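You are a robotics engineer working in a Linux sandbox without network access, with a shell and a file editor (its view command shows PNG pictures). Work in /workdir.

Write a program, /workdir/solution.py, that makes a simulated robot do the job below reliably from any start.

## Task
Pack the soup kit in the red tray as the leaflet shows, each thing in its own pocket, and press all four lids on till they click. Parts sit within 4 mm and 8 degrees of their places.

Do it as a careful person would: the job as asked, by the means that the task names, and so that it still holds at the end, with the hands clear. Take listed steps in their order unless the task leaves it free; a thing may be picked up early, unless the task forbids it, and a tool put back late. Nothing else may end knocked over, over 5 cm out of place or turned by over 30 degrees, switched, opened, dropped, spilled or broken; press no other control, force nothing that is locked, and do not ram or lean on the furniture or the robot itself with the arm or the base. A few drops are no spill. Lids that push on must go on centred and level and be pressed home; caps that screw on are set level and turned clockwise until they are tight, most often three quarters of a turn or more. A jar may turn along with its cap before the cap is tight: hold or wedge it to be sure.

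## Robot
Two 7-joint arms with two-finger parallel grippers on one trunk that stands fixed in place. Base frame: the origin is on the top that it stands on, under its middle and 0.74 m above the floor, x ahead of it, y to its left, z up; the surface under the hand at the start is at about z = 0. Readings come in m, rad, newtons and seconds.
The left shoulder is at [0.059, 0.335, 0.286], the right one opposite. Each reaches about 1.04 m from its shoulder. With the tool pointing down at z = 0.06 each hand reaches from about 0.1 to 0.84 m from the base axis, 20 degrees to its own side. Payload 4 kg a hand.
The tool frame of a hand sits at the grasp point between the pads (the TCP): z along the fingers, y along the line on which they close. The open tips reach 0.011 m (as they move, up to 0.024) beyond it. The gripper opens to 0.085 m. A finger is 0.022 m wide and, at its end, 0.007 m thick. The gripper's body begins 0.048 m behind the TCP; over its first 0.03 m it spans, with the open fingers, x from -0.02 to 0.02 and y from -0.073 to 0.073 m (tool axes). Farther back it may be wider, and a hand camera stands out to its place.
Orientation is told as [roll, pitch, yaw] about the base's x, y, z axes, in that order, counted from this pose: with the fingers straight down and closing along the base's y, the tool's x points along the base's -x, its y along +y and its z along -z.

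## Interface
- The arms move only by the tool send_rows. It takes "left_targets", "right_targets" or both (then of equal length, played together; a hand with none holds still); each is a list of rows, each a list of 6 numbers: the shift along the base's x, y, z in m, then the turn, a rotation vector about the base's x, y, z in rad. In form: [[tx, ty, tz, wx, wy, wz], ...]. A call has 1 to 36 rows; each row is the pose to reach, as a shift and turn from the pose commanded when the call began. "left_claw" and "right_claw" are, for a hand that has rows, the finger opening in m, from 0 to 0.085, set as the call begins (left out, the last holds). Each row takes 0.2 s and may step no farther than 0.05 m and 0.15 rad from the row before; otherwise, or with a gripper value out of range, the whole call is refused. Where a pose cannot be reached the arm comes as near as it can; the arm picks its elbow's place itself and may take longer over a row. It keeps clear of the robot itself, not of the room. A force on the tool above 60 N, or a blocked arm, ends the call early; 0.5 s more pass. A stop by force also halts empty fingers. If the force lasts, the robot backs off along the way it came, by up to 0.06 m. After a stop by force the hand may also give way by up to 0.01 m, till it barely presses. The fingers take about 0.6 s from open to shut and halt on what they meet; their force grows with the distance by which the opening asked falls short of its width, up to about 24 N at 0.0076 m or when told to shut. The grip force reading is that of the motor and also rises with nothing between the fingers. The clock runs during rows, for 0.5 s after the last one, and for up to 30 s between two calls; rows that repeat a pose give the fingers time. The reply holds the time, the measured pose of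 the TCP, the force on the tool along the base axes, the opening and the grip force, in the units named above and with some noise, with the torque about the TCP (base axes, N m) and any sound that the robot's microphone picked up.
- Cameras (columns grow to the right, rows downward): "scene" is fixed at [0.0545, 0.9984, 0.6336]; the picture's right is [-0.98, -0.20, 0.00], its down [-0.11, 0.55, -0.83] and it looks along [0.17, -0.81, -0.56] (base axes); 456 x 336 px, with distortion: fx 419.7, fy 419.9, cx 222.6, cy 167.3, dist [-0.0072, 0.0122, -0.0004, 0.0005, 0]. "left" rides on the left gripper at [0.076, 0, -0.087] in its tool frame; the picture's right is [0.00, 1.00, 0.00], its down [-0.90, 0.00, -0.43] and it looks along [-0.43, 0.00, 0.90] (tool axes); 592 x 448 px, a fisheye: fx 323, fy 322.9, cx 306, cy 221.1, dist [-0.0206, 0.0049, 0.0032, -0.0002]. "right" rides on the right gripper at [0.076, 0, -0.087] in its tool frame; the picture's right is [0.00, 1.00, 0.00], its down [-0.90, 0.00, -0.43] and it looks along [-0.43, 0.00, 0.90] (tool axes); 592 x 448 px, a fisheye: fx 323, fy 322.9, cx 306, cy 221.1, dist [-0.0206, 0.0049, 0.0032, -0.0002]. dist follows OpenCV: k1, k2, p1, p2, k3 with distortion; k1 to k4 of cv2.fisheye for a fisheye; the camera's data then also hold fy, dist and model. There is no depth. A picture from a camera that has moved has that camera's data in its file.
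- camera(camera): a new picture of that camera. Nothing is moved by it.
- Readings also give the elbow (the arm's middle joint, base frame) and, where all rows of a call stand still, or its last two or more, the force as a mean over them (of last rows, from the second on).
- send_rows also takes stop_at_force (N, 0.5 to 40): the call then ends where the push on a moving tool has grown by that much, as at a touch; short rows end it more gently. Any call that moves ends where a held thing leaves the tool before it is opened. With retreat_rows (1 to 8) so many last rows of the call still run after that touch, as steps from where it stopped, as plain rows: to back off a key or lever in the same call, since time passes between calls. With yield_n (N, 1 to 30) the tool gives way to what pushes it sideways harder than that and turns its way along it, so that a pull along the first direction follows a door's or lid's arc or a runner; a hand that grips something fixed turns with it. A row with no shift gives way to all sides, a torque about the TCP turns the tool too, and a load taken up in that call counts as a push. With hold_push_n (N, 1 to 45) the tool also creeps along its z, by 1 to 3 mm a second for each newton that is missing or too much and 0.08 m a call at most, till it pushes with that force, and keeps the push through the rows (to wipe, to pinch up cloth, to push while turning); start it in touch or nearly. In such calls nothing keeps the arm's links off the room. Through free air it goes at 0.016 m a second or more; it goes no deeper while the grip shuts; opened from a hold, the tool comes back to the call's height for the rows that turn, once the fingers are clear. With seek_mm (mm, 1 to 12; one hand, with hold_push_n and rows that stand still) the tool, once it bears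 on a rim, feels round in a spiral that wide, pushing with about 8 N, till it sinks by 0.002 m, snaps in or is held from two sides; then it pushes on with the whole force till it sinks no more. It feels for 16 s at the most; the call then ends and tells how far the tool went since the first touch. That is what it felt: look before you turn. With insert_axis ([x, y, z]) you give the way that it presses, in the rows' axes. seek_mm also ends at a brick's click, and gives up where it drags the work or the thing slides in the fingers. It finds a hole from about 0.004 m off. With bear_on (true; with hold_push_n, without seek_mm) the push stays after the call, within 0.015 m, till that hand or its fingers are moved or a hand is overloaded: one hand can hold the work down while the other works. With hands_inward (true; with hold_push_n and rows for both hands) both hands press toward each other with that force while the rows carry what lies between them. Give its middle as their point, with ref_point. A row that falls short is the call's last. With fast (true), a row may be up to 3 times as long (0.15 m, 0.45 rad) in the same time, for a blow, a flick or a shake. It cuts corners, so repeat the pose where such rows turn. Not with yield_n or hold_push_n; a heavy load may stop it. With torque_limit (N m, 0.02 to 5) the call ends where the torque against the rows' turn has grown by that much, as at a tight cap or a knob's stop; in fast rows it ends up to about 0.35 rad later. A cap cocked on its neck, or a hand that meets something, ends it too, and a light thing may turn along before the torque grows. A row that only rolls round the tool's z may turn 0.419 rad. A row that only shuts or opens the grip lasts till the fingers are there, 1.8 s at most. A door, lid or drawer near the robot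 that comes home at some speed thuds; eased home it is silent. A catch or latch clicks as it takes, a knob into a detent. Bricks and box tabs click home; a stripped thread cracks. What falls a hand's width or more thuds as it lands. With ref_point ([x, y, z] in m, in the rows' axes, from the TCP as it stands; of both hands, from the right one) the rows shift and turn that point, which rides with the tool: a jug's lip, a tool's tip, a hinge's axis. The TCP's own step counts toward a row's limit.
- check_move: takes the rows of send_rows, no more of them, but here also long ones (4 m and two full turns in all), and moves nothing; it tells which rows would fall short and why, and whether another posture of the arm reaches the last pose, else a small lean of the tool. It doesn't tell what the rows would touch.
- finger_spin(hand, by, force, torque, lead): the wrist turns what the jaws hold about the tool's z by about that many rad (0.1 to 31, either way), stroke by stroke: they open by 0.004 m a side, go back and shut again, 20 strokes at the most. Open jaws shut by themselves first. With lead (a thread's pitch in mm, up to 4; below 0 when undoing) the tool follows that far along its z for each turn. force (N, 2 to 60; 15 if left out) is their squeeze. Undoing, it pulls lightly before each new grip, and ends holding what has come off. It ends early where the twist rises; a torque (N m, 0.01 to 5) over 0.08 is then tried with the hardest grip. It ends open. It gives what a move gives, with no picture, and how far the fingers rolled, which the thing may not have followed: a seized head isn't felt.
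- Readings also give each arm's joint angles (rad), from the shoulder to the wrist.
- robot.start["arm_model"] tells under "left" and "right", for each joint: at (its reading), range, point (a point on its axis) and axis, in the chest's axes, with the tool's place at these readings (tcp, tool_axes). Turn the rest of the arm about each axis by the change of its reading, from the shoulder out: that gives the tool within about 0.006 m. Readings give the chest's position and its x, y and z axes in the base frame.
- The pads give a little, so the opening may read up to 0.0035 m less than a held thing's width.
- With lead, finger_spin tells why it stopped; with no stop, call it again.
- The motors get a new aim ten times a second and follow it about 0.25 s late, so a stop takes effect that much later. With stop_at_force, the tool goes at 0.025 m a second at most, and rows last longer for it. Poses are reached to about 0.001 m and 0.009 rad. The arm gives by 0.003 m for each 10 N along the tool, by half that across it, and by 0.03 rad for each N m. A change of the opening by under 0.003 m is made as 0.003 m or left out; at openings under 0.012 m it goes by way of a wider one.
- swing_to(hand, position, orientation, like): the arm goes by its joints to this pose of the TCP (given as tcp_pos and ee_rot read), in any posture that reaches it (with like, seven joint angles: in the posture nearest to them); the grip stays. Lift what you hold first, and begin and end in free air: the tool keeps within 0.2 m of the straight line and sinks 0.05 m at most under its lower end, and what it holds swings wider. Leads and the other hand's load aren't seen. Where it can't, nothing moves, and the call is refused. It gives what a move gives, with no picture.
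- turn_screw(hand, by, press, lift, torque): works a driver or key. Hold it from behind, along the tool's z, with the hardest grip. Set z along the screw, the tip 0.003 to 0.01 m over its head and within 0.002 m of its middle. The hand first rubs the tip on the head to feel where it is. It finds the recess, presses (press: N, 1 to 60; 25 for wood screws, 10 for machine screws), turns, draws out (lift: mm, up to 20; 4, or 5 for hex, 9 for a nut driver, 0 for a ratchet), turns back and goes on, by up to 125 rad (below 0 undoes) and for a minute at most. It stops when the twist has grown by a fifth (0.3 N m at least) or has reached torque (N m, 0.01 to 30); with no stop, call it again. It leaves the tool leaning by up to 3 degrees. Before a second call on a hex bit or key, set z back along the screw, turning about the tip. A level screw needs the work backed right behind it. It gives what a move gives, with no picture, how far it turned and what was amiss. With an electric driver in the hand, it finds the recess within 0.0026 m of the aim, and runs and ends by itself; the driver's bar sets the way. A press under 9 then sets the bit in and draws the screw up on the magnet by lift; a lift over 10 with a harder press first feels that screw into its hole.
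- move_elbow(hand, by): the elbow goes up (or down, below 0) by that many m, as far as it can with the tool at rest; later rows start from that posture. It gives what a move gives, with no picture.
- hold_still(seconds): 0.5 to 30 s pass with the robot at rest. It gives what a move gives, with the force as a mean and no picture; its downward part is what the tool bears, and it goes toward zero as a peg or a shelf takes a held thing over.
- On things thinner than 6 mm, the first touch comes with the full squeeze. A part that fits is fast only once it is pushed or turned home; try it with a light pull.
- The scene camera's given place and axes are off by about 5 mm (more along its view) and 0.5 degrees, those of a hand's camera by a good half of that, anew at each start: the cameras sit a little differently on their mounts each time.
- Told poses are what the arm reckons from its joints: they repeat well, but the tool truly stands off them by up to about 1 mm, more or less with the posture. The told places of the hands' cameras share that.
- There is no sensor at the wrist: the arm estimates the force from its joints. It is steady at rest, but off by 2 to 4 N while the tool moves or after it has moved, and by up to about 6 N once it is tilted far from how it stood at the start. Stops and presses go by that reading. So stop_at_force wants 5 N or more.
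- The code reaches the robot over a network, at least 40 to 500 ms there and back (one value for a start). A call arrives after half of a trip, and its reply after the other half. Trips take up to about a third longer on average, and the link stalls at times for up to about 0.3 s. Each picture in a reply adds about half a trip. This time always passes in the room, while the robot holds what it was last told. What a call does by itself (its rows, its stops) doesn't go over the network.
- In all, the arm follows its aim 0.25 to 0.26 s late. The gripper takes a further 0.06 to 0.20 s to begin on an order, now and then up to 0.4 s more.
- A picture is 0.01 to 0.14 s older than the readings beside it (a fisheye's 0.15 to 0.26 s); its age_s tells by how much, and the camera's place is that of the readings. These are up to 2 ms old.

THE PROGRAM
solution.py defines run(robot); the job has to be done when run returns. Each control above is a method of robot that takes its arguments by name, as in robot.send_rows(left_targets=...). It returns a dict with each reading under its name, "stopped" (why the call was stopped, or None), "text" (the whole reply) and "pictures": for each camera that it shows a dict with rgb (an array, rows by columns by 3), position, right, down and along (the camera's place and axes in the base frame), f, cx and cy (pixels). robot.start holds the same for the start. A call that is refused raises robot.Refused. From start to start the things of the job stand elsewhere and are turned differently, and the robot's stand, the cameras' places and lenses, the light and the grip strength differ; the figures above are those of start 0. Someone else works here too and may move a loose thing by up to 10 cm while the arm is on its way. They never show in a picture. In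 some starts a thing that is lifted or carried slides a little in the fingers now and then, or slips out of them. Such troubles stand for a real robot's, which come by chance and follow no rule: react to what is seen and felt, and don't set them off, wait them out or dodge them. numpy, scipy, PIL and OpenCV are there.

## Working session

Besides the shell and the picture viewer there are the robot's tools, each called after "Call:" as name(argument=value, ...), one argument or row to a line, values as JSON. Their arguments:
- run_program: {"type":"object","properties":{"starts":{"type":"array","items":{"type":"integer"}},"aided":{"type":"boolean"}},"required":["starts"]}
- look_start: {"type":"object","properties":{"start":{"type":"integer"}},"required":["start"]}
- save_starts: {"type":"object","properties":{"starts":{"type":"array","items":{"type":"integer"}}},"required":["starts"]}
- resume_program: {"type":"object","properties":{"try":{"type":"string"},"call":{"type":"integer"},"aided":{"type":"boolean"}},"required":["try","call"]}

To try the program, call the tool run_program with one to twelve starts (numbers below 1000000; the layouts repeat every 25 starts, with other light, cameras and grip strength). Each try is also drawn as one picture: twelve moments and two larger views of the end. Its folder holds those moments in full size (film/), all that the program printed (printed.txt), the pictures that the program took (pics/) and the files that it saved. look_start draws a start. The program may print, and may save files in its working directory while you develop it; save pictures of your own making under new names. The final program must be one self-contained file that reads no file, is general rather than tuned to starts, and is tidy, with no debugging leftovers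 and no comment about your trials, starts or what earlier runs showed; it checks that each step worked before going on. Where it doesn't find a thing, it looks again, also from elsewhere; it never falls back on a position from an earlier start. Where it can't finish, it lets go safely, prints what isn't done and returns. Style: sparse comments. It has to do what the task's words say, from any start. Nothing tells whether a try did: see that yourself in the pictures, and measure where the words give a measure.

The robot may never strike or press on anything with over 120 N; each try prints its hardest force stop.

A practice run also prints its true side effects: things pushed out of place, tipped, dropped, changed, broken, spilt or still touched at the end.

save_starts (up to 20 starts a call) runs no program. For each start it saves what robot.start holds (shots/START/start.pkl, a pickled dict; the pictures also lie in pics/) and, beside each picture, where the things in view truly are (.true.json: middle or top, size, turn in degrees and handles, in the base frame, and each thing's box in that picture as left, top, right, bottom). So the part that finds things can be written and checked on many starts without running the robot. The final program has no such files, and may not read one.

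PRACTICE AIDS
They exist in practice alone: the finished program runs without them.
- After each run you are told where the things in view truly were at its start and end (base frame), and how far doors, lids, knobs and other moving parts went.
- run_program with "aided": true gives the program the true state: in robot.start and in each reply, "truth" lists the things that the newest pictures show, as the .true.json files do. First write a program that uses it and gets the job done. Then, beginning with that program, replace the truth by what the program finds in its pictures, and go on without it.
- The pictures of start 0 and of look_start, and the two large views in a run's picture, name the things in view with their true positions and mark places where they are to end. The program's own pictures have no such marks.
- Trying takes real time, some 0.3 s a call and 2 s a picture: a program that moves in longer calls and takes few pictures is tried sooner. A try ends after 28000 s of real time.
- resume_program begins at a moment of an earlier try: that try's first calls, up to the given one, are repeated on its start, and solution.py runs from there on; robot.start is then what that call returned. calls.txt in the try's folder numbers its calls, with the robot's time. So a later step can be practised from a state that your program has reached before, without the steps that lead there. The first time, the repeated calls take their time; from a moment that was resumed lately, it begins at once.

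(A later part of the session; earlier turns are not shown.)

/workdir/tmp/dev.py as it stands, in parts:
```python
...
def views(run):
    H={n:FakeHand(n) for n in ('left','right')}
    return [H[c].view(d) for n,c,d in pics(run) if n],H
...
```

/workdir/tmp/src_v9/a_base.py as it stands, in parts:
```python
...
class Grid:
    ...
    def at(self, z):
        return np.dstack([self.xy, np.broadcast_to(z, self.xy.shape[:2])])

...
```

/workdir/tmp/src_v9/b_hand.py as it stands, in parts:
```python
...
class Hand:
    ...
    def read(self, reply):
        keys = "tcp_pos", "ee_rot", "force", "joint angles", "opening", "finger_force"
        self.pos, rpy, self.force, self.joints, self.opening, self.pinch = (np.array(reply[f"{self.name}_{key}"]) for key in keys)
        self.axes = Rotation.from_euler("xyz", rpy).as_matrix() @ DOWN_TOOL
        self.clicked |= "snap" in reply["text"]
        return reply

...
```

```bash
cd /workdir; sed -n 108,160p runs/064_start279/log.txt | cut -c1-260
```

```text
 206  433.5   grip 85.0 -> at [329.7 539.8 300.1] ax(yaw -90 slant 5) F [-0.1 -0.8 -0.2] open 85.0/0.2N 
 207  435.6   grip 85.0 -> at [ 400.7 -400.2  300.5] ax(yaw -180 slant 0) F [-0.9 -1.7  1.3] open 85.0/0.0N 
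 268  556.6     found 17 of 17 trli(420,-82,31)0.59 eg(489,484,21)0.80 li(369,533,13)0.78 blba(140,263,13)0.72 blba(246,222,23)0.72 blba(151,336,13)0.70 to(391,331,22)0.69 du(477,360,24)0.68 du(465,413,24)0.61 to(524,419,17)t24 0.59 blpo(353,134,34)0.70 whba(3
 268  556.6  transfer 2
 268  556.6   plan [<left off [ 0.  0. 20.] pitch 0>, [[353.  134.7  54. ], ax(yaw -90 slant 0)], True] 
 268  556.6   use left
 269  588.8   grip 53.0 -> at [317.7 385.3 216.7] ax(yaw -90 slant 14) F [0.6 0.4 1.1] open 53.0/0.0N 
 279  604.3   locate <blue pot [352.4 134.2  34.2] tilt 0 yaw 24 s0.69> | true blue seasoning pot [-0.4  0.8 -0.2] cpu 2.1
 279  604.3   plan [<left off [ 0.  0. 20.] pitch 0>, [[352.4 134.2  54.2], ax(yaw -165 slant 0)], True] 
 279  604.3   pick <blue pot [352.4 134.2  34.2] tilt 0 yaw 24 s0.69> <left off [ 0.  0. 20.] pitch 0> [352.4 134.2  54.2] ax(yaw -165 slant 0)
 280  608.3    grip 45.0 -> at [268.4  86.3  91.8] ax(yaw -150 slant 17) F [ 1.3 -0.8  1.1] open 45.2/0.1N 
 285  614.7    settle err [-0.2  0.   0.1] 
 287  615.6    fit in confirm <blue pot [352.6 134.3  34.2] tilt 0 yaw 24 s0.79> moved [0.3 0.2 0. ] colour 0.18  | true blue seasoning pot [-0.6  0.7 -0.2]
 288  620.2    lower True to [352.4 134.2  54.2] at [352.8 134.2  53.7] ax(yaw -165 slant 0) F [0.1 0.5 1.1] open 45.2/0.1N 
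 288  620.2    settle err [ 0.4  0.  -0.5] 
 289  622.3    grip 35.0 -> at [352.9 134.1  54.1] ax(yaw -165 slant 0) F [-0.4 -1.2  1.7] open 39.8/18.9N 
 290  624.4   put_in 2
 293  626.8    held blue seasoning pot true offset in tool [-0.3 -0.2 -0. ] open 39.8
 293  626.8    fit in check_hold <blue pot [340.4 112.   92.6] tilt 0 yaw -150 s0.73> moved [ 0.   0.  -0.4] colour 0.26  | true blue seasoning pot [-0.4 -0.   0.4]
 293  626.8    track_tray 382.8 170.9 -0.10 
 294  629.0     settle err [ 0.2  0.3 -0.1] 
 294  629.0    bring [[431.1 129.   46.9], ax(yaw -150 slant 0)] 
 295  633.5     SLIDE blue seasoning pot [-0.8 -0.4 12.8] tilt 13
 296  635.0    lower False to [431.1 129.   56.9] at [431.3 129.2  61.5] ax(yaw -150 slant 0) F [ 1.2 -0.3  1. ] open 39.8/17.9N 
 298  637.8    lower False to [431.1 129.   46.9] at [431.5 129.1  61.5] ax(yaw -150 slant 0) F [ 0.9 -0.9  0.5] open 39.8/17.8N 
 298  637.8  PRINT Trouble: the blue pot does not go into its pocket
 298  637.8  recover
 298  637.8   set_aside <blue pot [352.4 134.2  34.2] tilt 0 yaw 24 s0.69>
 303  645.4     settle err [-0.3 -0.1  0.1] 
 303  645.4    bring [[270.3  -9.8  43.9], ax(yaw -150 slant 0)] 
 306  651.7    lower False to [270.3  -9.8  43.9] at [270.7 -10.6  72.3] ax(yaw -150 slant 0) F [-0.3  0.7  4.3] open 39.8/18.5N 
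 306  651.7    let_go
 307  653.8     grip 45.0 -> at [269.9  -9.8  72.1] ax(yaw -150 slant 0) F [1.3 1.2 3.2] open 44.9/0.1N 
 309  657.6  survey [  4.6 -28.5   0. ]
 312  665.0   grip 85.0 -> at [329.7 540.3 300.3] ax(yaw -90 slant 6) F [-0.2 -1.4  1.1] open 84.6/0.0N 
 313  666.6   grip 85.0 -> at [ 400.2 -399.9  299.8] ax(yaw 180 slant 0) F [-2.  -0.9  2.5] open 85.0/0.1N 
 374  788.3     found 17 of 17 trli(420,-122,31)0.58 eg(489,484,21)0.80 li(369,533,13)0.77 du(466,413,24)0.70 blba(140,263,13)0.69 blba(151,336,13)0.69 du(477,360,24)0.67 to(391,330,22)0.67 blba(245,221,23)0.66 to(525,419,15)t22 0.60 blpo(270,-10,29)t21 0.64 w
 374  788.3  transfer 2
 374  788.3   plan [None, None, False] 
 374  788.3   use right
 377  823.9   grip 53.0 -> at [ 400.1 -400.   299.7] ax(yaw -180 slant 0) F [-2.4  1.1  0.6] open 53.0/0.1N 
 389  844.2      strays <blue pot [213.5 -72.1  24.9] tilt 10 yaw 1 s0.29>
 389  844.2   locate <blue pot [271.3  -9.6  29.8] tilt 20 yaw 95 s0.66> | true blue seasoning pot [-0.3  0.6  1.2] cpu 3.0
 389  844.2   plan [None, None, False] 
 389  844.2   drag <blue pot [271.3  -9.6  29.8] tilt 20 yaw 95 s0.66>
 390  850.5    grip 0.0 -> at [ 335.8 -124.2   85.1] ax(yaw -60 slant 34) F [-2.8 -0.6  0.4] open 0.0/19.0N 
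 394  861.5    lower False to [271.3  -9.6  53.8] at [271.9  -9.2  64.1] ax(yaw -60 slant 0) F [-2.6 -0.3  1.7] open 0.0/19.5N 
 397  867.5  PRINT Trouble: the blue pot is out of reach
 397  867.5  recover
 398  869.2  survey [ 4.6 28.5  0. ]
 401  876.7   grip 85.0 -> at [329.8 540.4 300.1] ax(yaw -90 slant 6) F [ 0.1 -0.7  0.4] open 84.6/0.0N 
 402  879.0   grip 85.0 -> at [ 399.7 -400.1  300. ] ax(yaw -180 slant 0) F [-2.  -0.4  1.1] open 84.6/0.0N 
 463 1000.7     found 17 of 17 trli(421,-122,31)0.61 eg(489,484,21)0.80 li(369,533,13)0.78 blba(140,263,13)0.71 to(391,331,22)0.70 blba(151,336,13)0.69 du(465,412,24)0.68 du(477,360,24)0.68 blba(246,221,23)0.67 to(525,419,16)t22 0.59 blpo(271,-8,30)t25 0.51 wh
```

```bash
cd /workdir; grep -n "pick <dumpling" -A14 runs/064_start277/log.txt | cut -c1-200 | head -70; cat runs/064_start277/printed.txt | tail -20
```

```text
837:1376 2367.7   pick <dumpling [358.5 357.   24. ] tilt 0 yaw 0 s0.72> <left off [ 3.  0. 19.] pitch 0> [360.6 359.2  43. ] ax(yaw 45 slant 0)
838-1377 2369.8    grip 42.0 -> at [411.8 412.3 107.2] ax(yaw 45 slant 0) F [ 0.5  0.6 -0.2] open 42.0/0.1N 
839-1378 2371.2    settle err [ 0.  -0.5 -0.2] 
840-1380 2372.0    fit in confirm <dumpling [358.3 358.3  24. ] tilt 0 yaw 0 s0.74> moved [-0.1  1.2  0. ] colour 0.15  | true dumpling [-0.3 -0.3  0. ]
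841-1381 2377.1    lower True to [360.6 359.2  43. ] at [360.4 359.5  43. ] ax(yaw 45 slant 0) F [ 0.5  0.2 -0.9] open 42.0/0.0N 
842-1381 2377.1    settle err [-0.2  0.3  0. ] 
843-1382 2378.9    grip 30.5 -> at [360.4 359.5  43. ] ax(yaw 45 slant 0) F [ 0.6  0.2 -0.9] open 30.0/0.0N 
844-1383 2380.5    grip 27.8 -> at [360.4 359.5  43.1] ax(yaw 45 slant 0) F [ 0.6  0.2 -0.4] open 27.7/0.7N 
845-1386 2384.2   put_in 14
846-1389 2387.6    held dumpling true offset in tool [-0.6 -0.3  0.3] open 27.7
847-1389 2387.6    fit in check_hold <dumpling [415.4 193.6  95.4] tilt 0 yaw 60 s0.73> moved [0.  0.  1.1] colour 0.30  | true dumpling [ 0.6  0.4 -1.4]
848-1389 2387.6    track_tray 386.2 172.7 -0.46 
849-1390 2389.8     settle err [ 0.3 -0.3 -0.5] 
850-1390 2389.8    bring [[375.1  91.5  47.1], ax(yaw 60 slant 0)] 
851-1391 2394.3    lower True to [375.1  91.5  57.1] at [375.4  92.   57.3] ax(yaw 60 slant 0) F [0.7 0.3 0.2] open 27.7/0.7N 
--
867:1413 2424.2   pick <dumpling [487.  426.1  24. ] tilt 0 yaw 0 s0.70> <left off [ 0.  0. 19.] pitch 0> [487.  426.1  43. ] ax(yaw 150 slant 0)
868-1414 2426.1    grip 42.0 -> at [400.1 476.   87.7] ax(yaw 150 slant 17) F [1.5 1.6 0.7] open 42.3/0.0N 
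869-1418 2430.6    settle err [0.2 0.1 0.4] 
870-1420 2431.3    fit in confirm <dumpling [487.2 426.1  24. ] tilt 0 yaw 0 s0.74> moved [ 0.1 -0.   0. ] colour 0.09  | true dumpling [-1.2  0.9  0. ]
871-1421 2436.9    lower True to [487.  426.1  43. ] at [486.9 426.5  42.4] ax(yaw 150 slant 0) F [ 0.3  0.8 -1.2] open 42.3/0.0N 
872-1421 2436.9    settle err [-0.1  0.4 -0.6] 
873-1422 2438.8    grip 30.5 -> at [486.9 426.3  42.3] ax(yaw 150 slant 0) F [ 0.3  0.6 -1.2] open 30.5/0.1N 
874-1423 2440.4    grip 28.3 -> at [486.9 426.3  42.3] ax(yaw 150 slant 0) F [ 0.2  0.7 -1. ] open 27.7/0.6N 
875-1426 2443.4     STOPPED stopped in row 5 (left hand): the held thing left the tool; the commanded pose is now the measured one
876-1426 2443.4    grip 25.1 -> at [486.9 426.3  42.8] ax(yaw 150 slant 0) F [ 0.3  0.7 -1.4] open 25.5/0.1N 
877-1429 2446.6    grip 22.7 -> at [486.9 426.3  42.9] ax(yaw 150 slant 0) F [ 0.2  0.6 -1. ] open 23.2/0.9N 
878-1431 2448.1  PRINT Trouble: the dumpling was missed
879-1431 2448.1  recover
880-1432 2449.8   grip 28.2 -> at [486.9 426.3  42.8] ax(yaw 150 slant 0) F [ 0.3  0.7 -1.2] open 27.7/0.1N 
881-1433 2451.8  survey [ 4.6 28.5  0. ]
--
891:1510 2624.4   pick <dumpling [485.8 425.8  24. ] tilt 0 yaw 0 s0.33> <left off [ 0.  0. 19.] pitch 0> [485.8 425.8  43. ] ax(yaw 120 slant 0)
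892-1511 2627.0    grip 42.0 -> at [400.6 476.   87. ] ax(yaw 150 slant 17) F [ 1.5  1.9 -0.1] open 42.3/0.0N 
893-1512 2629.3    settle err [ 0.1 -0.  -0.1] 
894-1514 2630.1    fit in confirm <dumpling [486.4 427.6  24. ] tilt 0 yaw 0 s0.57> moved [0.6 1.8 0. ] colour 0.48  | true dumpling [-0.4 -0.6  0. ]
895-1515 2635.3    lower True to [485.8 425.8  43. ] at [485.7 425.8  43.1] ax(yaw 120 slant 0) F [ 0.5  0.4 -0.9] open 42.3/0.1N 
896-1515 2635.3    settle err [-0.1 -0.   0.1] 
897-1516 2637.2    grip 30.5 -> at [485.7 425.9  43.1] ax(yaw 120 slant 0) F [ 0.6  0.4 -0.9] open 30.5/0.1N 
898-1517 2638.8    grip 28.3 -> at [485.7 425.9  43.1] ax(yaw 120 slant 0) F [ 0.6  0.3 -0.8] open 27.7/0.0N 
899-1520 2641.9    grip 25.1 -> at [485.7 425.9  43.3] ax(yaw 120 slant 0) F [ 0.5  0.5 -0.3] open 24.9/0.3N 
900-1523 2645.2    grip 22.1 -> at [485.7 425.9  43.4] ax(yaw 120 slant 0) F [ 0.6  0.5 -0.3] open 22.4/3.8N 
901-1525 2646.8  PRINT Trouble: the dumpling was missed
902-1525 2646.8  recover
903-1526 2648.7   grip 27.4 -> at [485.7 425.9  43.4] ax(yaw 120 slant 0) F [ 0.6  0.5 -0.9] open 27.7/0.1N 
904-1527 2650.7  survey [-12.1 -17.6   0. ]
905-1531 2660.1   grip 85.0 -> at [330.4 539.5 300.3] ax(yaw -90 slant 6) F [ 1.9  1.1 -2.3] open 85.1/0.1N 
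--
914:1605 2822.7   pick <dumpling [485.3 425.7  24. ] tilt 0 yaw 0 s0.34> <left off [ 0.  0. 19.] pitch 0> [485.3 425.7  43. ] ax(yaw 180 slant 0)
915-1606 2825.3    grip 42.0 -> at [400.  475.6  87.3] ax(yaw 150 slant 17) F [1.1 1.9 0.8] open 42.0/0.0N 
916-1607 2827.7    settle err [ 0.1  0.  -0.4] 
917-1609 2828.5    fit in confirm <dumpling [484.6 425.5  24. ] tilt 0 yaw 0 s0.55> moved [-0.7 -0.1  0. ] colour 0.47  | true dumpling [0.4 1.5 0. ]
918-1610 2833.6    lower True to [485.3 425.7  43. ] at [485.4 425.4  43.2] ax(yaw -180 slant 0) F [1.7 1.  0.3] open 42.0/0.0N 
919-1610 2833.6    settle err [ 0.1 -0.3  0.2] 
920-1611 2835.4    grip 30.5 -> at [485.4 425.4  43.2] ax(yaw -180 slant 0) F [1.7 1.1 0.4] open 30.8/0.0N 
921-1612 2837.0    grip 28.6 -> at [485.4 425.4  43.2] ax(yaw -180 slant 0) F [1.8 1.  0.2] open 28.0/0.1N 
922-1615 2840.1    grip 25.4 -> at [485.4 425.4  43.2] ax(yaw -180 slant 0) F [1.7 1.  0.2] open 25.2/0.1N 
923-1618 2843.4    grip 22.4 -> at [485.4 425.4  43.4] ax(yaw -180 slant 0) F [1.7 0.9 0.9] open 22.1/2.9N 
924-1620 2844.9  PRINT Trouble: the dumpling was missed
925-1620 2844.9  recover
926-1621 2846.7   grip 27.1 -> at [485.4 425.4  43.4] ax(yaw -180 slant 0) F [1.8 1.  0.3] open 27.7/0.1N 
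927-1622 2848.6  survey [15.  0.  0.]
928-1625 2855.7   grip 85.0 -> at [329.1 540.  300. ] ax(yaw -90 slant 6) F [ 2.1  0.8 -2.1] open 85.1/0.1N 
--
937:1699 3017.8   pick <dumpling [485.6 424.9  24. ] tilt 0 yaw 0 s0.30> <left off [ 0.  0. 19.] pitch 0> [485.6 424.9  43. ] ax(yaw -150 slant 0)
938-1700 3020.5    grip 42.0 -> at [399.9 475.2  87.1] ax(yaw 150 slant 17) F [1.1 1.  0.9] open 42.0/0.1N 
939-1701 3023.9    settle err [ 0.3 -0.4 -0.1] 
940-1703 3024.7    fit in confirm <dumpling [485.9 424.7  24. ] tilt 0 yaw 0 s0.59> moved [ 0.3 -0.2  0. ] colour 0.16  | true dumpling [-0.9  1.3  0. ]
941-1704 3029.8    lower True to [485.6 424.9  43. ] at [485.5 424.8  43.3] ax(yaw -150 slant 0) F [ 0.5  1.7 -0.1] open 42.0/0.1N 
942-1704 3029.8    settle err [-0.1 -0.1  0.3] 
452 Trouble: the pot lid does not go on
761 Trouble: the pot lid does not go on
1431 Trouble: the dumpling was missed
1525 Trouble: the dumpling was missed
1620 Trouble: the dumpling was missed
1716 Trouble: the dumpling is not where it was in the fingers
1969 Trouble: the dumpling was missed
2059 Trouble: the dumpling was missed
2127 Trouble: no dumpling is in sight
2193 Trouble: no dumpling is in sight
2259 Trouble: no dumpling is in sight
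2325 Trouble: no dumpling is in sight
2410 Trouble: the dumpling is out of reach
2413 Not done: dumpling, lime, egg, tray lid
calls 2413 t 4514.9 cpu 475
```

```bash
cd /workdir; cat tmp/lidstat.py; awk '/transfer 3/{c++} c>=1' runs/064_start277/log.txt | grep -v "settle\|bring\|grip" | awk '$1<830' | cut -c1-190 | sed 's/ax(yaw \([-0-9]*\) slant 0)/y\1/; s/open.*N//' | awk 'NR<75' 
```

```text
import re,glob,numpy as np
num=r'-?\d+\.?\d*'
def v(s): return np.array([float(x) for x in re.findall(num,s)])
rows=[]
for f in sorted(glob.glob('/workdir/runs/0[45]*/log.txt')):
    L=open(f).read().splitlines()
    st=None;pk=None;loc=None
    for l in L:
        if 'fit in pick <pot lid' in l: pk=v(re.search(r'moved \[(.*?)\]',l).group(1))
        if re.search(r' pick <pot lid',l) and 'fit in' not in l: pyaw=v(re.search(r'ax\(yaw (.*?)\)',l).group(1))[0]
        if re.search(r'press_on [345]',l): st=dict(f=f.split('/')[-2],z=[],n=0,pk=pk,pyaw=pyaw)
        if st is None: continue
        if 'fit in check_hold' in l: st['z'].append(v(re.search(r'moved \[(.*?)\]',l).group(1))[2])
        if ' bring ' in l:
            m=re.search(r'bring \[\[(.*?)\], ax\(yaw (\S+)',l)
            if m: st['pos']=v(m.group(1)); st['yaw']=float(m.group(2))
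        if ' lower ' in l and 'pos' in st:
            m=re.search(r'to \[(.*?)\] at \[(.*?)\]',l); to,at=v(m.group(1)),v(m.group(2))
            if abs(to[2]-st['pos'][2]-3)<0.2: st['n']+=1; st['at']=at
        if 'PRINT' in l: 
            print(st['f'],'FAIL',st['n'],np.round(st['z'],1),l[-50:]); st=None; continue
        if 'grip 50.0' in l and 'at' in st:
            at=v(re.search(r'at \[(.*?)\]',l).group(1))
            a=np.radians(st['yaw']); x=-np.array([np.cos(a),np.sin(a)]); y=np.array([-np.sin(a),np.cos(a)])
            d=(at-st['pos'])[:2]; d2=(st['at']-st['pos'])[:2]
            a=np.radians(st['pyaw']); px=-np.array([np.cos(a),np.sin(a)])
            rows.append((st['n'],np.mean(st['z']),d@x,d@y,d2@x,d2@y,st['pk'][:2]@px))
            print(st['f'],st['n'],'z %.1f'%np.mean(st['z']),'final %.1f %.1f'%(d@x,d@y),'probe %.1f %.1f'%(d2@x,d2@y),'pickfit %.1f'%rows[-1][-1]); st=None
R=np.array(rows); print(len(R),np.bincount(R[:,0].astype(int))); np.set_printoptions(precision=2,suppress=True)
print(R.mean(0),R.std(0)); print(np.corrcoef(R.T))
 234  428.7  transfer 3
 234  428.7   plan [<right off [ 3.   0.  19.4] pitch 0>, [[280.3 -56.3  33.9], y-45], True] 
 234  428.7   use right
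 238  434.0   locate <pot lid [279.5 -55.2  14.5] tilt 0 yaw 0 s0.72> | true pot lid [-1.5 -0.8  0.5] 
 238  434.0   plan [<right off [ 3.   0.  19.4] pitch 0>, [[281.6 -57.3  33.9], y-45], True] 
 238  434.0   pick <pot lid [279.5 -55.2  14.5] tilt 0 yaw 0 s0.72> <right off [ 3.   0.  19.4] pitch 0> [281.6 -57.3  33.9] y-45
 242  438.8    fit in confirm <pot lid [278.6 -54.8  14.5] tilt 0 yaw 0 s0.72> moved [-0.9  0.3  0. ] colour 0.00  | true pot lid [-0.6 -1.2  0.5]
 244  445.9    lower True to [281.6 -57.3  33.9] at [282.  -57.3  34. ] y-45 F [-0.8 -0.7  1.2]  
 246  449.9   press_on 3
 250  456.0    held pot lid true offset in tool [-1.  -0.3 -0.4] open 45.6
 250  456.0    fit in check_hold <pot lid [379.9 195.5 100.1] tilt 0 yaw -135 s0.69> moved [ 0.   0.  -0.5] colour 0.00  | true pot lid [-0.9 -0.5  0.9]
 250  456.0    fit in aim <white pot [430.9 247.8  26. ] tilt 0 yaw 90 s0.90> moved [-0.8  0.9  0. ] colour 0.02  | true white seasoning pot [-0.9 -0.8 -0. ]
 256  464.6    lower True to [428.7 245.6  66.2] at [428.5 245.9  65.7] y-135 F [ 0.4 -1.3  2.5]  
 264  473.6    lower False to [428.7 245.6  59.2] at [428.9 246.1  61.7] y-135 F [ 2.8 -1.3  3.9]  
 268  479.2    lower False to [429.7 246.6  59.2] at [429.8 247.9  62.1] y-135 F [ 1.  -1.5  5.4]  
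 276  488.8    lower False to [427.6 244.5  59.2] at [427.9 245.   62.7] y-135 F [ 0.3 -0.6  5.9]  
 281  493.6    held pot lid true offset in tool [-1.1  0.2  0.3] open 45.6
 281  493.6    fit in check_hold <pot lid [379.7 195.9 100. ] tilt 0 yaw -135 s0.69> moved [ 0.   0.  -0.3] colour 0.00  | true pot lid [-0.7 -0.9  0. ]
 281  493.6    fit in aim <white pot [431.1 248.6  26. ] tilt 0 yaw 90 s0.89> moved [0.2 0.8 0. ] colour 0.02  | true white seasoning pot [-1.1 -1.6 -0. ]
 283  498.0    lower True to [428.8 246.4  69.7] at [428.9 246.6  70.1] y-135 F [ 1.3 -0.2  1.4]  
 285  501.9    lower False to [428.8 246.4  59.2] at [429.1 246.7  61.8] y-135 F [ 0.  -0.6  5.2]  
 288  506.8    lower False to [429.2 244.9  59.2] at [429.2 245.8  62.5] y-135 F [1.6 0.3 6.9]  
 296  516.8    lower False to [428.5 247.8  59.2] at [428.3 248.8  62.5] y-135 F [ 0.6 -1.   5. ]  
 301  521.7    held pot lid true offset in tool [-1.3  0.5  0.2] open 45.6
 301  521.7    fit in check_hold <pot lid [379.6 196.3  99.9] tilt 0 yaw -135 s0.70> moved [ 0.   0.  -0.2] colour 0.00  | true pot lid [-0.6 -1.3  0.1]
 301  521.7    fit in aim <white pot [431.5 248.5  26. ] tilt 0 yaw 90 s0.90> moved [ 0.4 -0.1  0. ] colour 0.02  | true white seasoning pot [-0.5 -0.5 -0. ]
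 306  529.1    lower True to [429.3 246.2  69.7] at [429.2 245.7  69.1] y-135 F [ 0.7 -0.8  1.9]  
 309  534.0    lower False to [429.3 246.2  59.2] at [429.6 246.6  61.7] y-135 F [ 0.8 -1.4  5.2]  
 314  541.6    lower False to [427.8 246.6  59.2] at [428.5 247.   62.2] y-135 F [1.5 0.3 4.9]  
 317  546.8    lower False to [430.7 245.9  59.2] at [430.7 246.3  62.5] y-135 F [-0.3  1.   6.5]  
 322  551.9    held pot lid true offset in tool [-1.1  0.5 -0.2] open 45.6
 322  551.9    fit in check_hold <pot lid [380.4 197.1 100.1] tilt 0 yaw -135 s0.70> moved [ 0.   0.  -0.7] colour 0.00  | true pot lid [-0.4 -1.1  0.9]
 322  551.9    fit in aim <white pot [431.9 247.6  26. ] tilt 0 yaw 90 s0.89> moved [ 0.4 -0.9  0. ] colour 0.02  | true white seasoning pot [-0.9 -0.6 -0. ]
 326  557.9    lower True to [429.6 245.3  69.7] at [429.6 244.9  69.1] y-135 F [ 1.6 -0.1  2.2]  
 330  564.6    lower False to [430.3 247.8  59.2] at [430.6 248.3  62.3] y-135 F [-0.1  1.2  5.8]  
 337  574.4    lower False to [429.  242.8  59.2] at [429.2 243.5  62.6] y-135 F [-1.6  1.3  5.1]  
 342  579.1    held pot lid true offset in tool [-1.  -0.1 -0.2] open 45.6
 342  579.1    fit in check_hold <pot lid [380.8 195.6 100.1] tilt 0 yaw -135 s0.67> moved [ 0.   0.  -0.7] colour 0.00  | true pot lid [-0.8 -0.6  0.9]
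 342  579.1    fit in aim <white pot [432.  247.6  26. ] tilt 0 yaw 90 s0.89> moved [0.1 0.1 0. ] colour 0.02  | true white seasoning pot [-1.  -1.6 -0. ]
 347  586.5    lower True to [429.7 245.4  69.7] at [429.6 244.9  69.7] y-135 F [-0.2  1.4  2.6]  
 353  594.3    lower False to [431.5 243.6  59.2] at [432.1 244.7  62.5] y-135 F [-0.5 -1.2  5.3]  
 359  602.3    lower False to [427.9 247.2  59.2] at [428.8 247.5  62.2] y-135 F [ 0.  -1.4  4.8]  
 364  607.0    held pot lid true offset in tool [-0.8  0.4 -0.2] open 45.6
 364  607.0    fit in check_hold <pot lid [380.3 196.9  99.2] tilt 0 yaw -135 s0.72> moved [ 0.   0.  -0.6] colour 0.00  | true pot lid [-0.3 -0.9  0.8]
 364  607.0    fit in aim <white pot [431.5 247.7  26. ] tilt 0 yaw 90 s0.89> moved [-0.5  0.1  0. ] colour 0.02  | true white seasoning pot [-1.5 -1.7 -0. ]
 367  612.2    lower True to [429.3 245.5  69.7] at [428.8 245.7  69.4] y-135 F [1.4 0.5 0.7]  
 374  622.3    lower False to [426.8 244.8  59.2] at [427.5 245.2  62.9] y-135 F [0.4 0.5 2. ]  
 378  628.2    lower False to [431.7 246.2  59.2] at [432.  246.5  62.3] y-135 F [0.1 0.4 3.9]  
 383  632.9    held pot lid true offset in tool [-1.1  0.4  0.2] open 45.6
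 383  632.9    fit in check_hold <pot lid [380.5 196.   99.9] tilt 0 yaw -135 s0.68> moved [ 0.   0.  -0.3] colour 0.00  | true pot lid [-0.5 -1.   0.1]
 383  632.9    fit in aim <white pot [431.7 247.5  26. ] tilt 0 yaw 90 s0.89> moved [ 0.1 -0.2  0. ] colour 0.02  | true white seasoning pot [-0.7 -1.5 -0. ]
 385  637.4    lower True to [429.4 245.3  69.9] at [429.1 245.6  69.6] y-135 F [-0.1  0.6  0.8]  
 388  642.4    lower False to [431.6 247.4  59.2] at [431.6 248.3  62.4] y-135 F [-0.2 -0.6  6.3]  
 392  649.0    lower False to [427.3 243.2  59.2] at [428.  243.6  62.5] y-135 F [-0.8 -0.3  4.1]  
 397  653.9    held pot lid true offset in tool [-1.1  0.1 -0.1] open 45.6
 397  653.9    fit in check_hold <pot lid [379.7 195.8  99.7] tilt 0 yaw -135 s0.68> moved [ 0.   0.  -1.2] colour 0.00  | true pot lid [-0.7 -0.8  1.3]
 397  653.9    fit in aim <white pot [432.  248.3  26. ] tilt 0 yaw 90 s0.89> moved [0.4 0.8 0. ] colour 0.02  | true white seasoning pot [-1.  -1.3 -0. ]
 401  660.2    lower True to [429.8 246.1  69.9] at [429.7 246.   70.1] y-135 F [ 0.8 -1.9  0. ]  
 409  670.7    lower False to [430.6 243.2  59.2] at [431.2 244.2  62.6] y-135 F [0.4 0.8 5.9]  
 412  675.8    lower False to [429.  249.   59.2] at [429.9 249.3  62.2] y-135 F [ 0.1 -0.3  4.5]  
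 417  680.5    held pot lid true offset in tool [-1.  -0.1  0.5] open 45.6
 417  680.5    fit in check_hold <pot lid [379.7 196.6 100.3] tilt 0 yaw -135 s0.69> moved [ 0.   0.  -0.2] colour 0.00  | true pot lid [-0.7 -0.6 -0.3]
 417  680.5    fit in aim <white pot [431.9 248.8  26. ] tilt 0 yaw 90 s0.89> moved [-0.1  0.5  0. ] colour 0.02  | true white seasoning pot [-0.9 -0.8 -0. ]
 421  686.8    lower True to [429.7 246.6  69.9] at [429.9 246.   70.2] y-135 F [1.1 0.5 1.5]  
 429  696.5    lower False to [426.8 247.4  59.2] at [427.2 247.5  62.4] y-135 F [0.6 1.2 2.8]  
 433  702.8    lower False to [432.6 245.8  59.2] at [432.8 246.6  62.5] y-135 F [ 0.6 -0.6  5.4]  
 434  704.2    turn_over
 452  770.8  PRINT Trouble: the pot lid does not go on
 452  770.8  recover
 452  770.8   set_aside <pot lid [279.5 -55.2  14.5] tilt 0 yaw 0 s0.72>
 455  782.8    lower True to [270.  -30.   33.7] at [270.  -30.4  34.2] y180 F [ 1.1 -0.1  2.7]  
 455  782.8    let_go
 459  790.6  survey [-12.1  17.6   0. ]
 524  914.0     found 16 of 16 trli(420,-81,31)0.56 eg(486,497,21)0.82 li(368,498,23)0.79 blba(230,481,23)0.74 blba(230,406,23)0.72 to(421,457,22)0.72 blba(242,297,23)0.72 du(358,358,24)0.69
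```

```bash
cd /workdir; awk '$1>=524 && $1<900' runs/064_start277/log.txt | grep -v "settle\|bring\|grip\|check_hold\|plan\|use" | cut -c1-150 | sed 's/ax(yaw \([-0-9]*\) slant 0)/y\1/; s/open.*N//' | grep -v "lower True" | awk 'NR<16 || NR>44' | head -60; python3 - <<'E'
import json
for l in open('/workdir/runs/064_start277/views.jsonl'):
    v=json.loads(l)
    if v['held'] and v['held'][0]=='pot lid' and v['n']<900:
        print(v['n'],[(o['centre'],o['tilt']) for o in v['truth'] if o['name']=='pot lid' and o['centre'][2]>.06],end=' ')
E
```

```text
 524  914.0     found 16 of 16 trli(420,-81,31)0.56 eg(486,497,21)0.82 li(368,498,23)0.79 blba(230,481,23)0.74 blba(230,406,23)0.72 to(421,457,22)0.72
 524  914.0  transfer 3
 528  937.0   locate <pot lid [269.2 -30.3  14.5] tilt 0 yaw 0 s0.71> | true pot lid [-0.2 -0.7  0.5] 
 528  937.0   pick <pot lid [269.2 -30.3  14.5] tilt 0 yaw 0 s0.71> <left off [ 3.   0.  19.4] pitch 0> [269.2 -33.3  33.9] y-90
 532  941.7    fit in confirm <pot lid [268.4 -31.   14.5] tilt 0 yaw 0 s0.70> moved [-0.8 -0.7  0. ] colour 0.00  | true pot lid [0.6 0.  0.5]
 535  953.9   press_on 3
 539  958.9    held pot lid true offset in tool [-0.2  0.5  0.1] open 44.8
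 539  958.9    fit in aim <white pot [430.3 247.6  26. ] tilt 0 yaw 90 s0.90> moved [-1.5 -1.9  0. ] colour 0.05  | true white seasoning pot [-0.3  0.
 551  975.5    lower False to [428.  245.3  59.9] at [428.7 245.4  63.4] y-135 F [1.1 1.4 1.1]  
 560  986.8    lower False to [429.1 246.4  59.9] at [429.4 246.7  63.2] y-135 F [0.6 1.5 0.9]  
 570  999.5    lower False to [427.  244.2  59.9] at [427.7 243.8  63.1] y-135 F [0.4 1.4 0.2]  
 574 1003.4    held pot lid true offset in tool [ 0.1 -0.   0.2] open 44.8
 574 1003.4    fit in aim <white pot [432.  246.8  26. ] tilt 0 yaw 90 s0.90> moved [ 1.7 -0.8  0. ] colour 0.04  | true white seasoning pot [-0.   0.
 584 1018.0    lower False to [429.8 244.5  59.9] at [429.7 244.7  63.1] y-135 F [-0.1 -0.1  1. ]  
 590 1026.1    lower False to [430.2 243.1  59.9] at [430.1 243.4  63.2] y-135 F [-0.5  0.8  0.1]  
 744 1233.8    lower False to [434.3 243.   59.9] at [434.6 242.9  63.2] y-135 F [0.5 0.4 0.6]  
 745 1235.1    turn_over
 757 1279.3     SLIDE pot lid [ 0.7 -1.7  1.1] tilt 90
 759 1290.0     SLIDE pot lid [0.6 0.6 0.8] tilt 1
 761 1294.3  PRINT Trouble: the pot lid does not go on
 761 1294.3  recover
 761 1294.3   set_aside <pot lid [269.2 -30.3  14.5] tilt 0 yaw 0 s0.71>
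 764 1305.8    let_go
 768 1313.9  survey [  4.6 -28.5   0. ]
 832 1434.9     found 16 of 16 trli(421,-81,31)0.54 eg(486,497,21)0.82 li(368,498,23)0.79 blba(230,481,23)0.74 blba(230,406,23)0.72 to(420,457,22)0.72
 832 1434.9  transfer 3
 837 1458.2   locate <pot lid [272.  -19.8  14.5] tilt 0 yaw 0 s0.71> | true pot lid [-1.  -0.2  0.5] 
 837 1458.2   pick <pot lid [272.  -19.8  14.5] tilt 0 yaw 0 s0.71> <left off [ 3.   0.  19.4] pitch 0> [270.5 -22.4  33.9] y-120
 843 1465.0    fit in confirm <pot lid [271.9 -19.4  14.5] tilt 0 yaw 0 s0.72> moved [-0.1  0.5  0. ] colour 0.00  | true pot lid [-0.9 -0.6  0.5]
 847 1477.2   press_on 3
 850 1481.4    held pot lid true offset in tool [ 0.   0.6 -0.7] open 45.1
 850 1481.4    fit in aim <white pot [433.7 246.   26. ] tilt 0 yaw 90 s0.90> moved [-0.2 -2.5  0. ] colour 0.04  | true white seasoning pot [ 0.3 -0.
 858 1494.3    HEARD snap
 858 1494.3    let_go
 860 1499.0  transfer 4
 873 1517.5   locate <pot lid [ 189.5 -101.3   14.3] tilt 22 yaw -0 s0.63> 
 873 1517.5   pick <pot lid [ 189.5 -101.3   14.3] tilt 22 yaw -0 s0.63> <left off [ 0.   0.  19.4] pitch 12> [ 186.1 -101.4   33.4] ax(yaw -178 slant
 877 1522.8    fit in confirm <pot lid [ 188.7 -101.6   14.3] tilt 22 yaw -0 s0.64> moved [-0.8 -0.3  0. ] colour 0.00 
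 881 1534.1   set_aside <pot lid [ 189.5 -101.3   14.3] tilt 22 yaw -0 s0.63>
 885 1544.0    let_go
 887 1548.5  transfer 4
 891 1552.8   locate <pot lid [269.9 -10.5  14.5] tilt 0 yaw 0 s0.68> 
 891 1552.8   pick <pot lid [269.9 -10.5  14.5] tilt 0 yaw 0 s0.68> <left off [ 0.   0.  19.4] pitch 0> [269.9 -10.5  33.9] y180
 895 1557.2    fit in confirm <pot lid [269.5 -10.4  14.5] tilt 0 yaw 0 s0.71> moved [-0.4  0.1  0. ] colour 0.00 
 898 1569.1   press_on 4
250 [([0.379, 0.195, 0.101], 1)] 281 [([0.379, 0.195, 0.1], 1)] 301 [([0.379, 0.195, 0.1], 1)] 322 [([0.38, 0.196, 0.101], 1)] 342 [([0.38, 0.195, 0.101], 1)] 364 [([0.38, 0.196, 0.1], 0)] 383 [([0.38, 0.195, 0.1], 1)] 397 [([0.379, 0.195, 0.101], 0)] 417 [([0.379, 0.196, 0.1], 0)] 539 [([0.38, 0.198, 0.1], 180)] 574 [([0.379, 0.196, 0.1], 180)] 598 [([0.381, 0.195, 0.1], 180)] 625 [([0.381, 0.195, 0.1], 179)] 644 [([0.382, 0.195, 0.101], 180)] 665 [([0.382, 0.195, 0.1], 180)] 686 [([0.382, 0.194, 0.1], 180)] 708 [([0.382, 0.195, 0.101], 180)] 728 [([0.382, 0.195, 0.1], 180)] 850 [([0.381, 0.196, 0.101], 0)] 
```

```bash
cd /workdir; awk '$1>=847 && $1<860' runs/064_start277/log.txt | cut -c1-170; cat > tmp/probe.py <<'E'
import re,glob,numpy as np,sys,collections
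num=r'-?\d+\.?\d*'
def v(s): return np.array([float(x) for x in re.findall(num,s)])
rows=[]
for f in sorted(glob.glob('/workdir/runs/0[56]*/log.txt')):
    st=None;hand=None
    for l in open(f).read().splitlines():
        m=re.search(r' pick <pot lid.*<(left|right) off \[(.*?)\]',l)
        if m: hand=m[1]; off=v(m[2])
        m=re.search(r'press_on ([345])',l)
        if m: st=dict(f=f.split('/')[-2],k=int(m[1]),hand=hand,off=off,t=[],F=[])
        if st is None: continue
        if ' bring ' in l:
            m=re.search(r'bring \[\[(.*?)\], ax\(yaw (\S+)',l)
            if m: st['pos']=v(m.group(1)); st['yaw']=float(m.group(2))
        if ' lower ' in l and 'pos' in st:
            m=re.search(r'to \[(.*?)\] at \[(.*?)\].*F \[(.*?)\]',l); to,at=v(m.group(1)),v(m.group(2))
            if abs(to[2]-st['pos'][2]-3)<0.2: st['t'].append(round(at[2]-st['pos'][2],1)); st['F'].append(v(m[3])[2])
        if 'PRINT' in l or 'turn_over' in l: st['ok']=False; rows.append(st); st=None; continue
        if 'HEARD snap' in l: st['ok']=True; rows.append(st); st=None
print(len(rows),collections.Counter(len(r['t']) for r in rows if r['ok']))
for r in rows:
    if len(r['t'])>3 or not r['ok']: print(r['f'],r['k'],r['hand'],r['off'],r['yaw'],r.get('pos'),r['ok'],[float(t) for t in r['t']])
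ok=[r for r in rows if r['ok'] and r['t']]
print('engaged',np.percentile([r['t'][-1] for r in ok],[0,5,25,50,75,95,100]))
print('rim',np.percentile(sum([r['t'][:-1] for r in ok],[]),[0,5,25,50,75,95,100]))
for h in('left','right'):
    for k in (3,4,5): print(h,k,[len(r['t']) for r in rows if r['hand']==h and r['k']==k and r.get('pos',[0,0])[1]>(190 if k==3 else 130 if k==4 else 70)])
E
python3 tmp/probe.py
```

```text
 847 1477.2   press_on 3
 850 1481.4    held pot lid true offset in tool [ 0.   0.6 -0.7] open 45.1
 850 1481.4    fit in check_hold <pot lid [380.6 196.4 101.2] tilt 0 yaw -135 s0.73> moved [0.  0.  0.9] colour 0.00  | true pot lid [ 0.4 -0.4 -0.2]
 850 1481.4    fit in aim <white pot [433.7 246.   26. ] tilt 0 yaw 90 s0.90> moved [-0.2 -2.5  0. ] colour 0.04  | true white seasoning pot [ 0.3 -0.  -0. ]
 851 1483.4     settle err [ 0.1 -0.3 -0.4] 
 851 1483.4    bring [[432.1 244.4  56.8], ax(yaw -135 slant 0)] 
 852 1486.1    lower True to [432.1 244.4  66.8] at [432.8 244.6  66.9] ax(yaw -135 slant 0) F [ 0.6  0.5 -0.6] open 45.1/43.5N 
 854 1488.1    settle err [-0.1 -0.1  0.4] 
 855 1490.4    lower True to [432.1 244.4  59.8] at [431.6 244.6  59.6] ax(yaw -135 slant 0) F [0.5 0.8 0.2] open 45.1/43.7N 
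 858 1494.3    HEARD snap
 858 1494.3    let_go
 859 1497.0     grip 50.0 -> at [432.7 244.5  57. ] ax(yaw -135 slant 0) F [ 0.6  0.6 -0.7] open 50.1/0.1N 
122 Counter({1: 60, 2: 10, 3: 7, 4: 5, 5: 2, 6: 1, 8: 1, 7: 1})Traceback (most recent call last):
  File "/workdir/tmp/probe.py", line 23, in <module>
    if len(r['t'])>3 or not r['ok']: print(r['f'],r['k'],r['hand'],r['off'],r['yaw'],r.get('pos'),r['ok'],[float(t) for t in r['t']])
                                                                            ~^^^^^^^
KeyError: 'yaw'
```

```bash
cd /workdir; sed -i "s/if len(r\['t'\])>3 or not r\['ok'\]:/if len(r['t'])>3:/" tmp/probe.py; python3 tmp/probe.py
```

```text
122 Counter({1: 60, 2: 10, 3: 7, 4: 5, 5: 2, 6: 1, 8: 1, 7: 1})
052_start127 3 left [ 3.   0.  19.4] -135.0 [429.9 243.6  56.4] False [6.5, 6.5, 6.5, 6.4, 6.5, 6.7, 6.4, 6.5, 6.6, 6.6, 6.7, 6.5, 6.3, 6.2, 6.3, 6.5, 6.4, 6.3]
052_start127 3 left [ 3.   0.  19.4] -135.0 [430.1 243.3  56.5] True [4.9, 5.2, 5.6, 3.0]
052_start141 3 left [ 3.   0.  19.4] -135.0 [431.8 243.2  57. ] False [5.9, 6.0, 6.1, 5.9, 6.0, 5.9, 6.2, 6.1, 6.1, 5.9, 6.0, 5.7, 5.9, 5.8, 5.9, 6.2, 5.9, 6.1]
052_start141 4 right [ 0.   0.  19.4] 135.0 [433.4 186.9  56.5] True [6.3, 6.3, 6.4, 6.2, 3.8]
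057_start153 3 right [ 3.   0.  19.4] -135.0 [425.6 244.1  56.4] True [6.1, 5.9, 5.5, 2.7]
057_start153 4 left [ 0.   0.  19.4] -135.0 [429.1 188.5  56.6] True [5.7, 6.1, 6.2, 5.6, 6.2, 1.9]
057_start153 5 left [ 0.   0.  19.4] -135.0 [429.5 132.2  56.9] False [6.0, 5.5, 6.2, 6.0, 6.5, 5.9, 6.0, 6.3, 6.3, 6.5, 6.1, 5.9, 6.2, 6.2, 6.4, 5.9, 6.0, 5.8]
057_start157 3 right [ 3.   0.  19.4] -135.0 [430.8 244.2  56.5] True [5.9, 5.9, 5.9, 5.7, 5.4, 6.2, 6.0, 2.2]
057_start157 5 left [ 0.   0.  19.4] -135.0 [434.9 132.3  56.8] False [6.3, 6.1, 6.3, 6.4, 6.4, 6.0, 6.5, 6.3, 6.4, 6.3, 6.5, 6.5, 6.6, 6.5, 6.4, 6.6, 6.4, 6.5]
057_start163 4 right [ 0.   0.  19.4] -135.0 [428.5  87.8  56.6] False [6.2, 6.1, 6.1, 6.1, 6.1, 6.0, 6.1, 6.0, 6.1, 6.1, 6.1, 6.1, 6.1, 6.0, 6.0, 6.2, 6.1, 6.2]
059_start211 3 right [ 3.   0.  19.4] -135.0 [427.8 244.5  56.2] True [5.8, 5.9, 5.6, 5.2, 5.4, 5.6, 3.1]
059_start211 4 right [ 0.   0.  19.4] 135.0 [429.7 189.7  56.6] False [5.7, 5.6, 5.6, 5.6, 5.7, 5.7, 5.6, 5.8, 5.7, 5.4, 5.9, 5.9, 5.3, 5.6, 5.9, 5.5, 5.5, 5.8]
059_start211 4 left [ 0.   0.  19.4] -135.0 [434.7 188.3  57. ] False [6.1, 6.2, 6.3, 6.1, 6.2, 6.2, 6.2, 6.3, 6.2, 6.3, 6.3, 6.1, 6.2, 6.2, 6.1, 6.2, 6.3, 6.2]
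062_start251 3 left [ 3.   0.  19.4] -135.0 [427.  243.1  56.6] True [5.4, 5.4, 5.7, 2.9]
064_start275 4 right [ 0.   0.  19.4] -135.0 [427.3 190.5  56.6] True [5.8, 5.7, 5.7, 5.4, 2.9]
064_start277 3 right [ 3.   0.  19.4] -135.0 [429.7 246.6  56.2] False [5.5, 5.9, 6.5, 5.6, 6.3, 6.3, 5.5, 6.0, 6.3, 6.1, 6.4, 6.3, 6.0, 6.7, 6.1, 6.2, 6.3, 6.4, 6.0, 6.2, 6.3]
064_start277 3 left [ 3.   0.  19.4] -135.0 [431.4 243.8  56.9] False [6.5, 6.3, 6.2, 6.2, 6.3, 6.4, 6.0, 6.4, 6.3, 6.2, 6.3, 6.2, 6.2, 6.7, 6.3, 6.4, 6.3, 6.3, 6.3, 6.2, 6.3]
064_start280 4 left [ 0.   0.  19.4] 45.0 [429.5  87.4  56.7] True [5.2, 5.2, 5.4, 4.3]
064_start288 5 left [ 0.   0.  19.4] 135.0 [431.   29.   56.9] True [5.4, 5.6, 5.0, 3.7]
engaged [1.6  2.   2.8  3.1  3.4  4.07 4.7 ]
rim [4.8 5.  5.4 5.7 6.  6.3 7.9]
left 3 [18, 4, 18, 1, 4, 1, 21, 1]
left 4 [1, 3, 6, 18, 3, 1, 1, 1, 1, 1, 1]
left 5 [1, 1, 18, 1, 18, 3, 1, 2, 2, 1, 2, 1, 1, 1, 1, 2, 1, 1, 2, 2]
right 3 [1, 1, 2, 3, 4, 8, 3, 7, 1, 3, 1, 1, 2, 21, 1, 1, 3]
right 4 [1, 5, 1, 0, 1, 1, 18, 1, 1, 1, 5, 1]
right 5 [1, 1]
```

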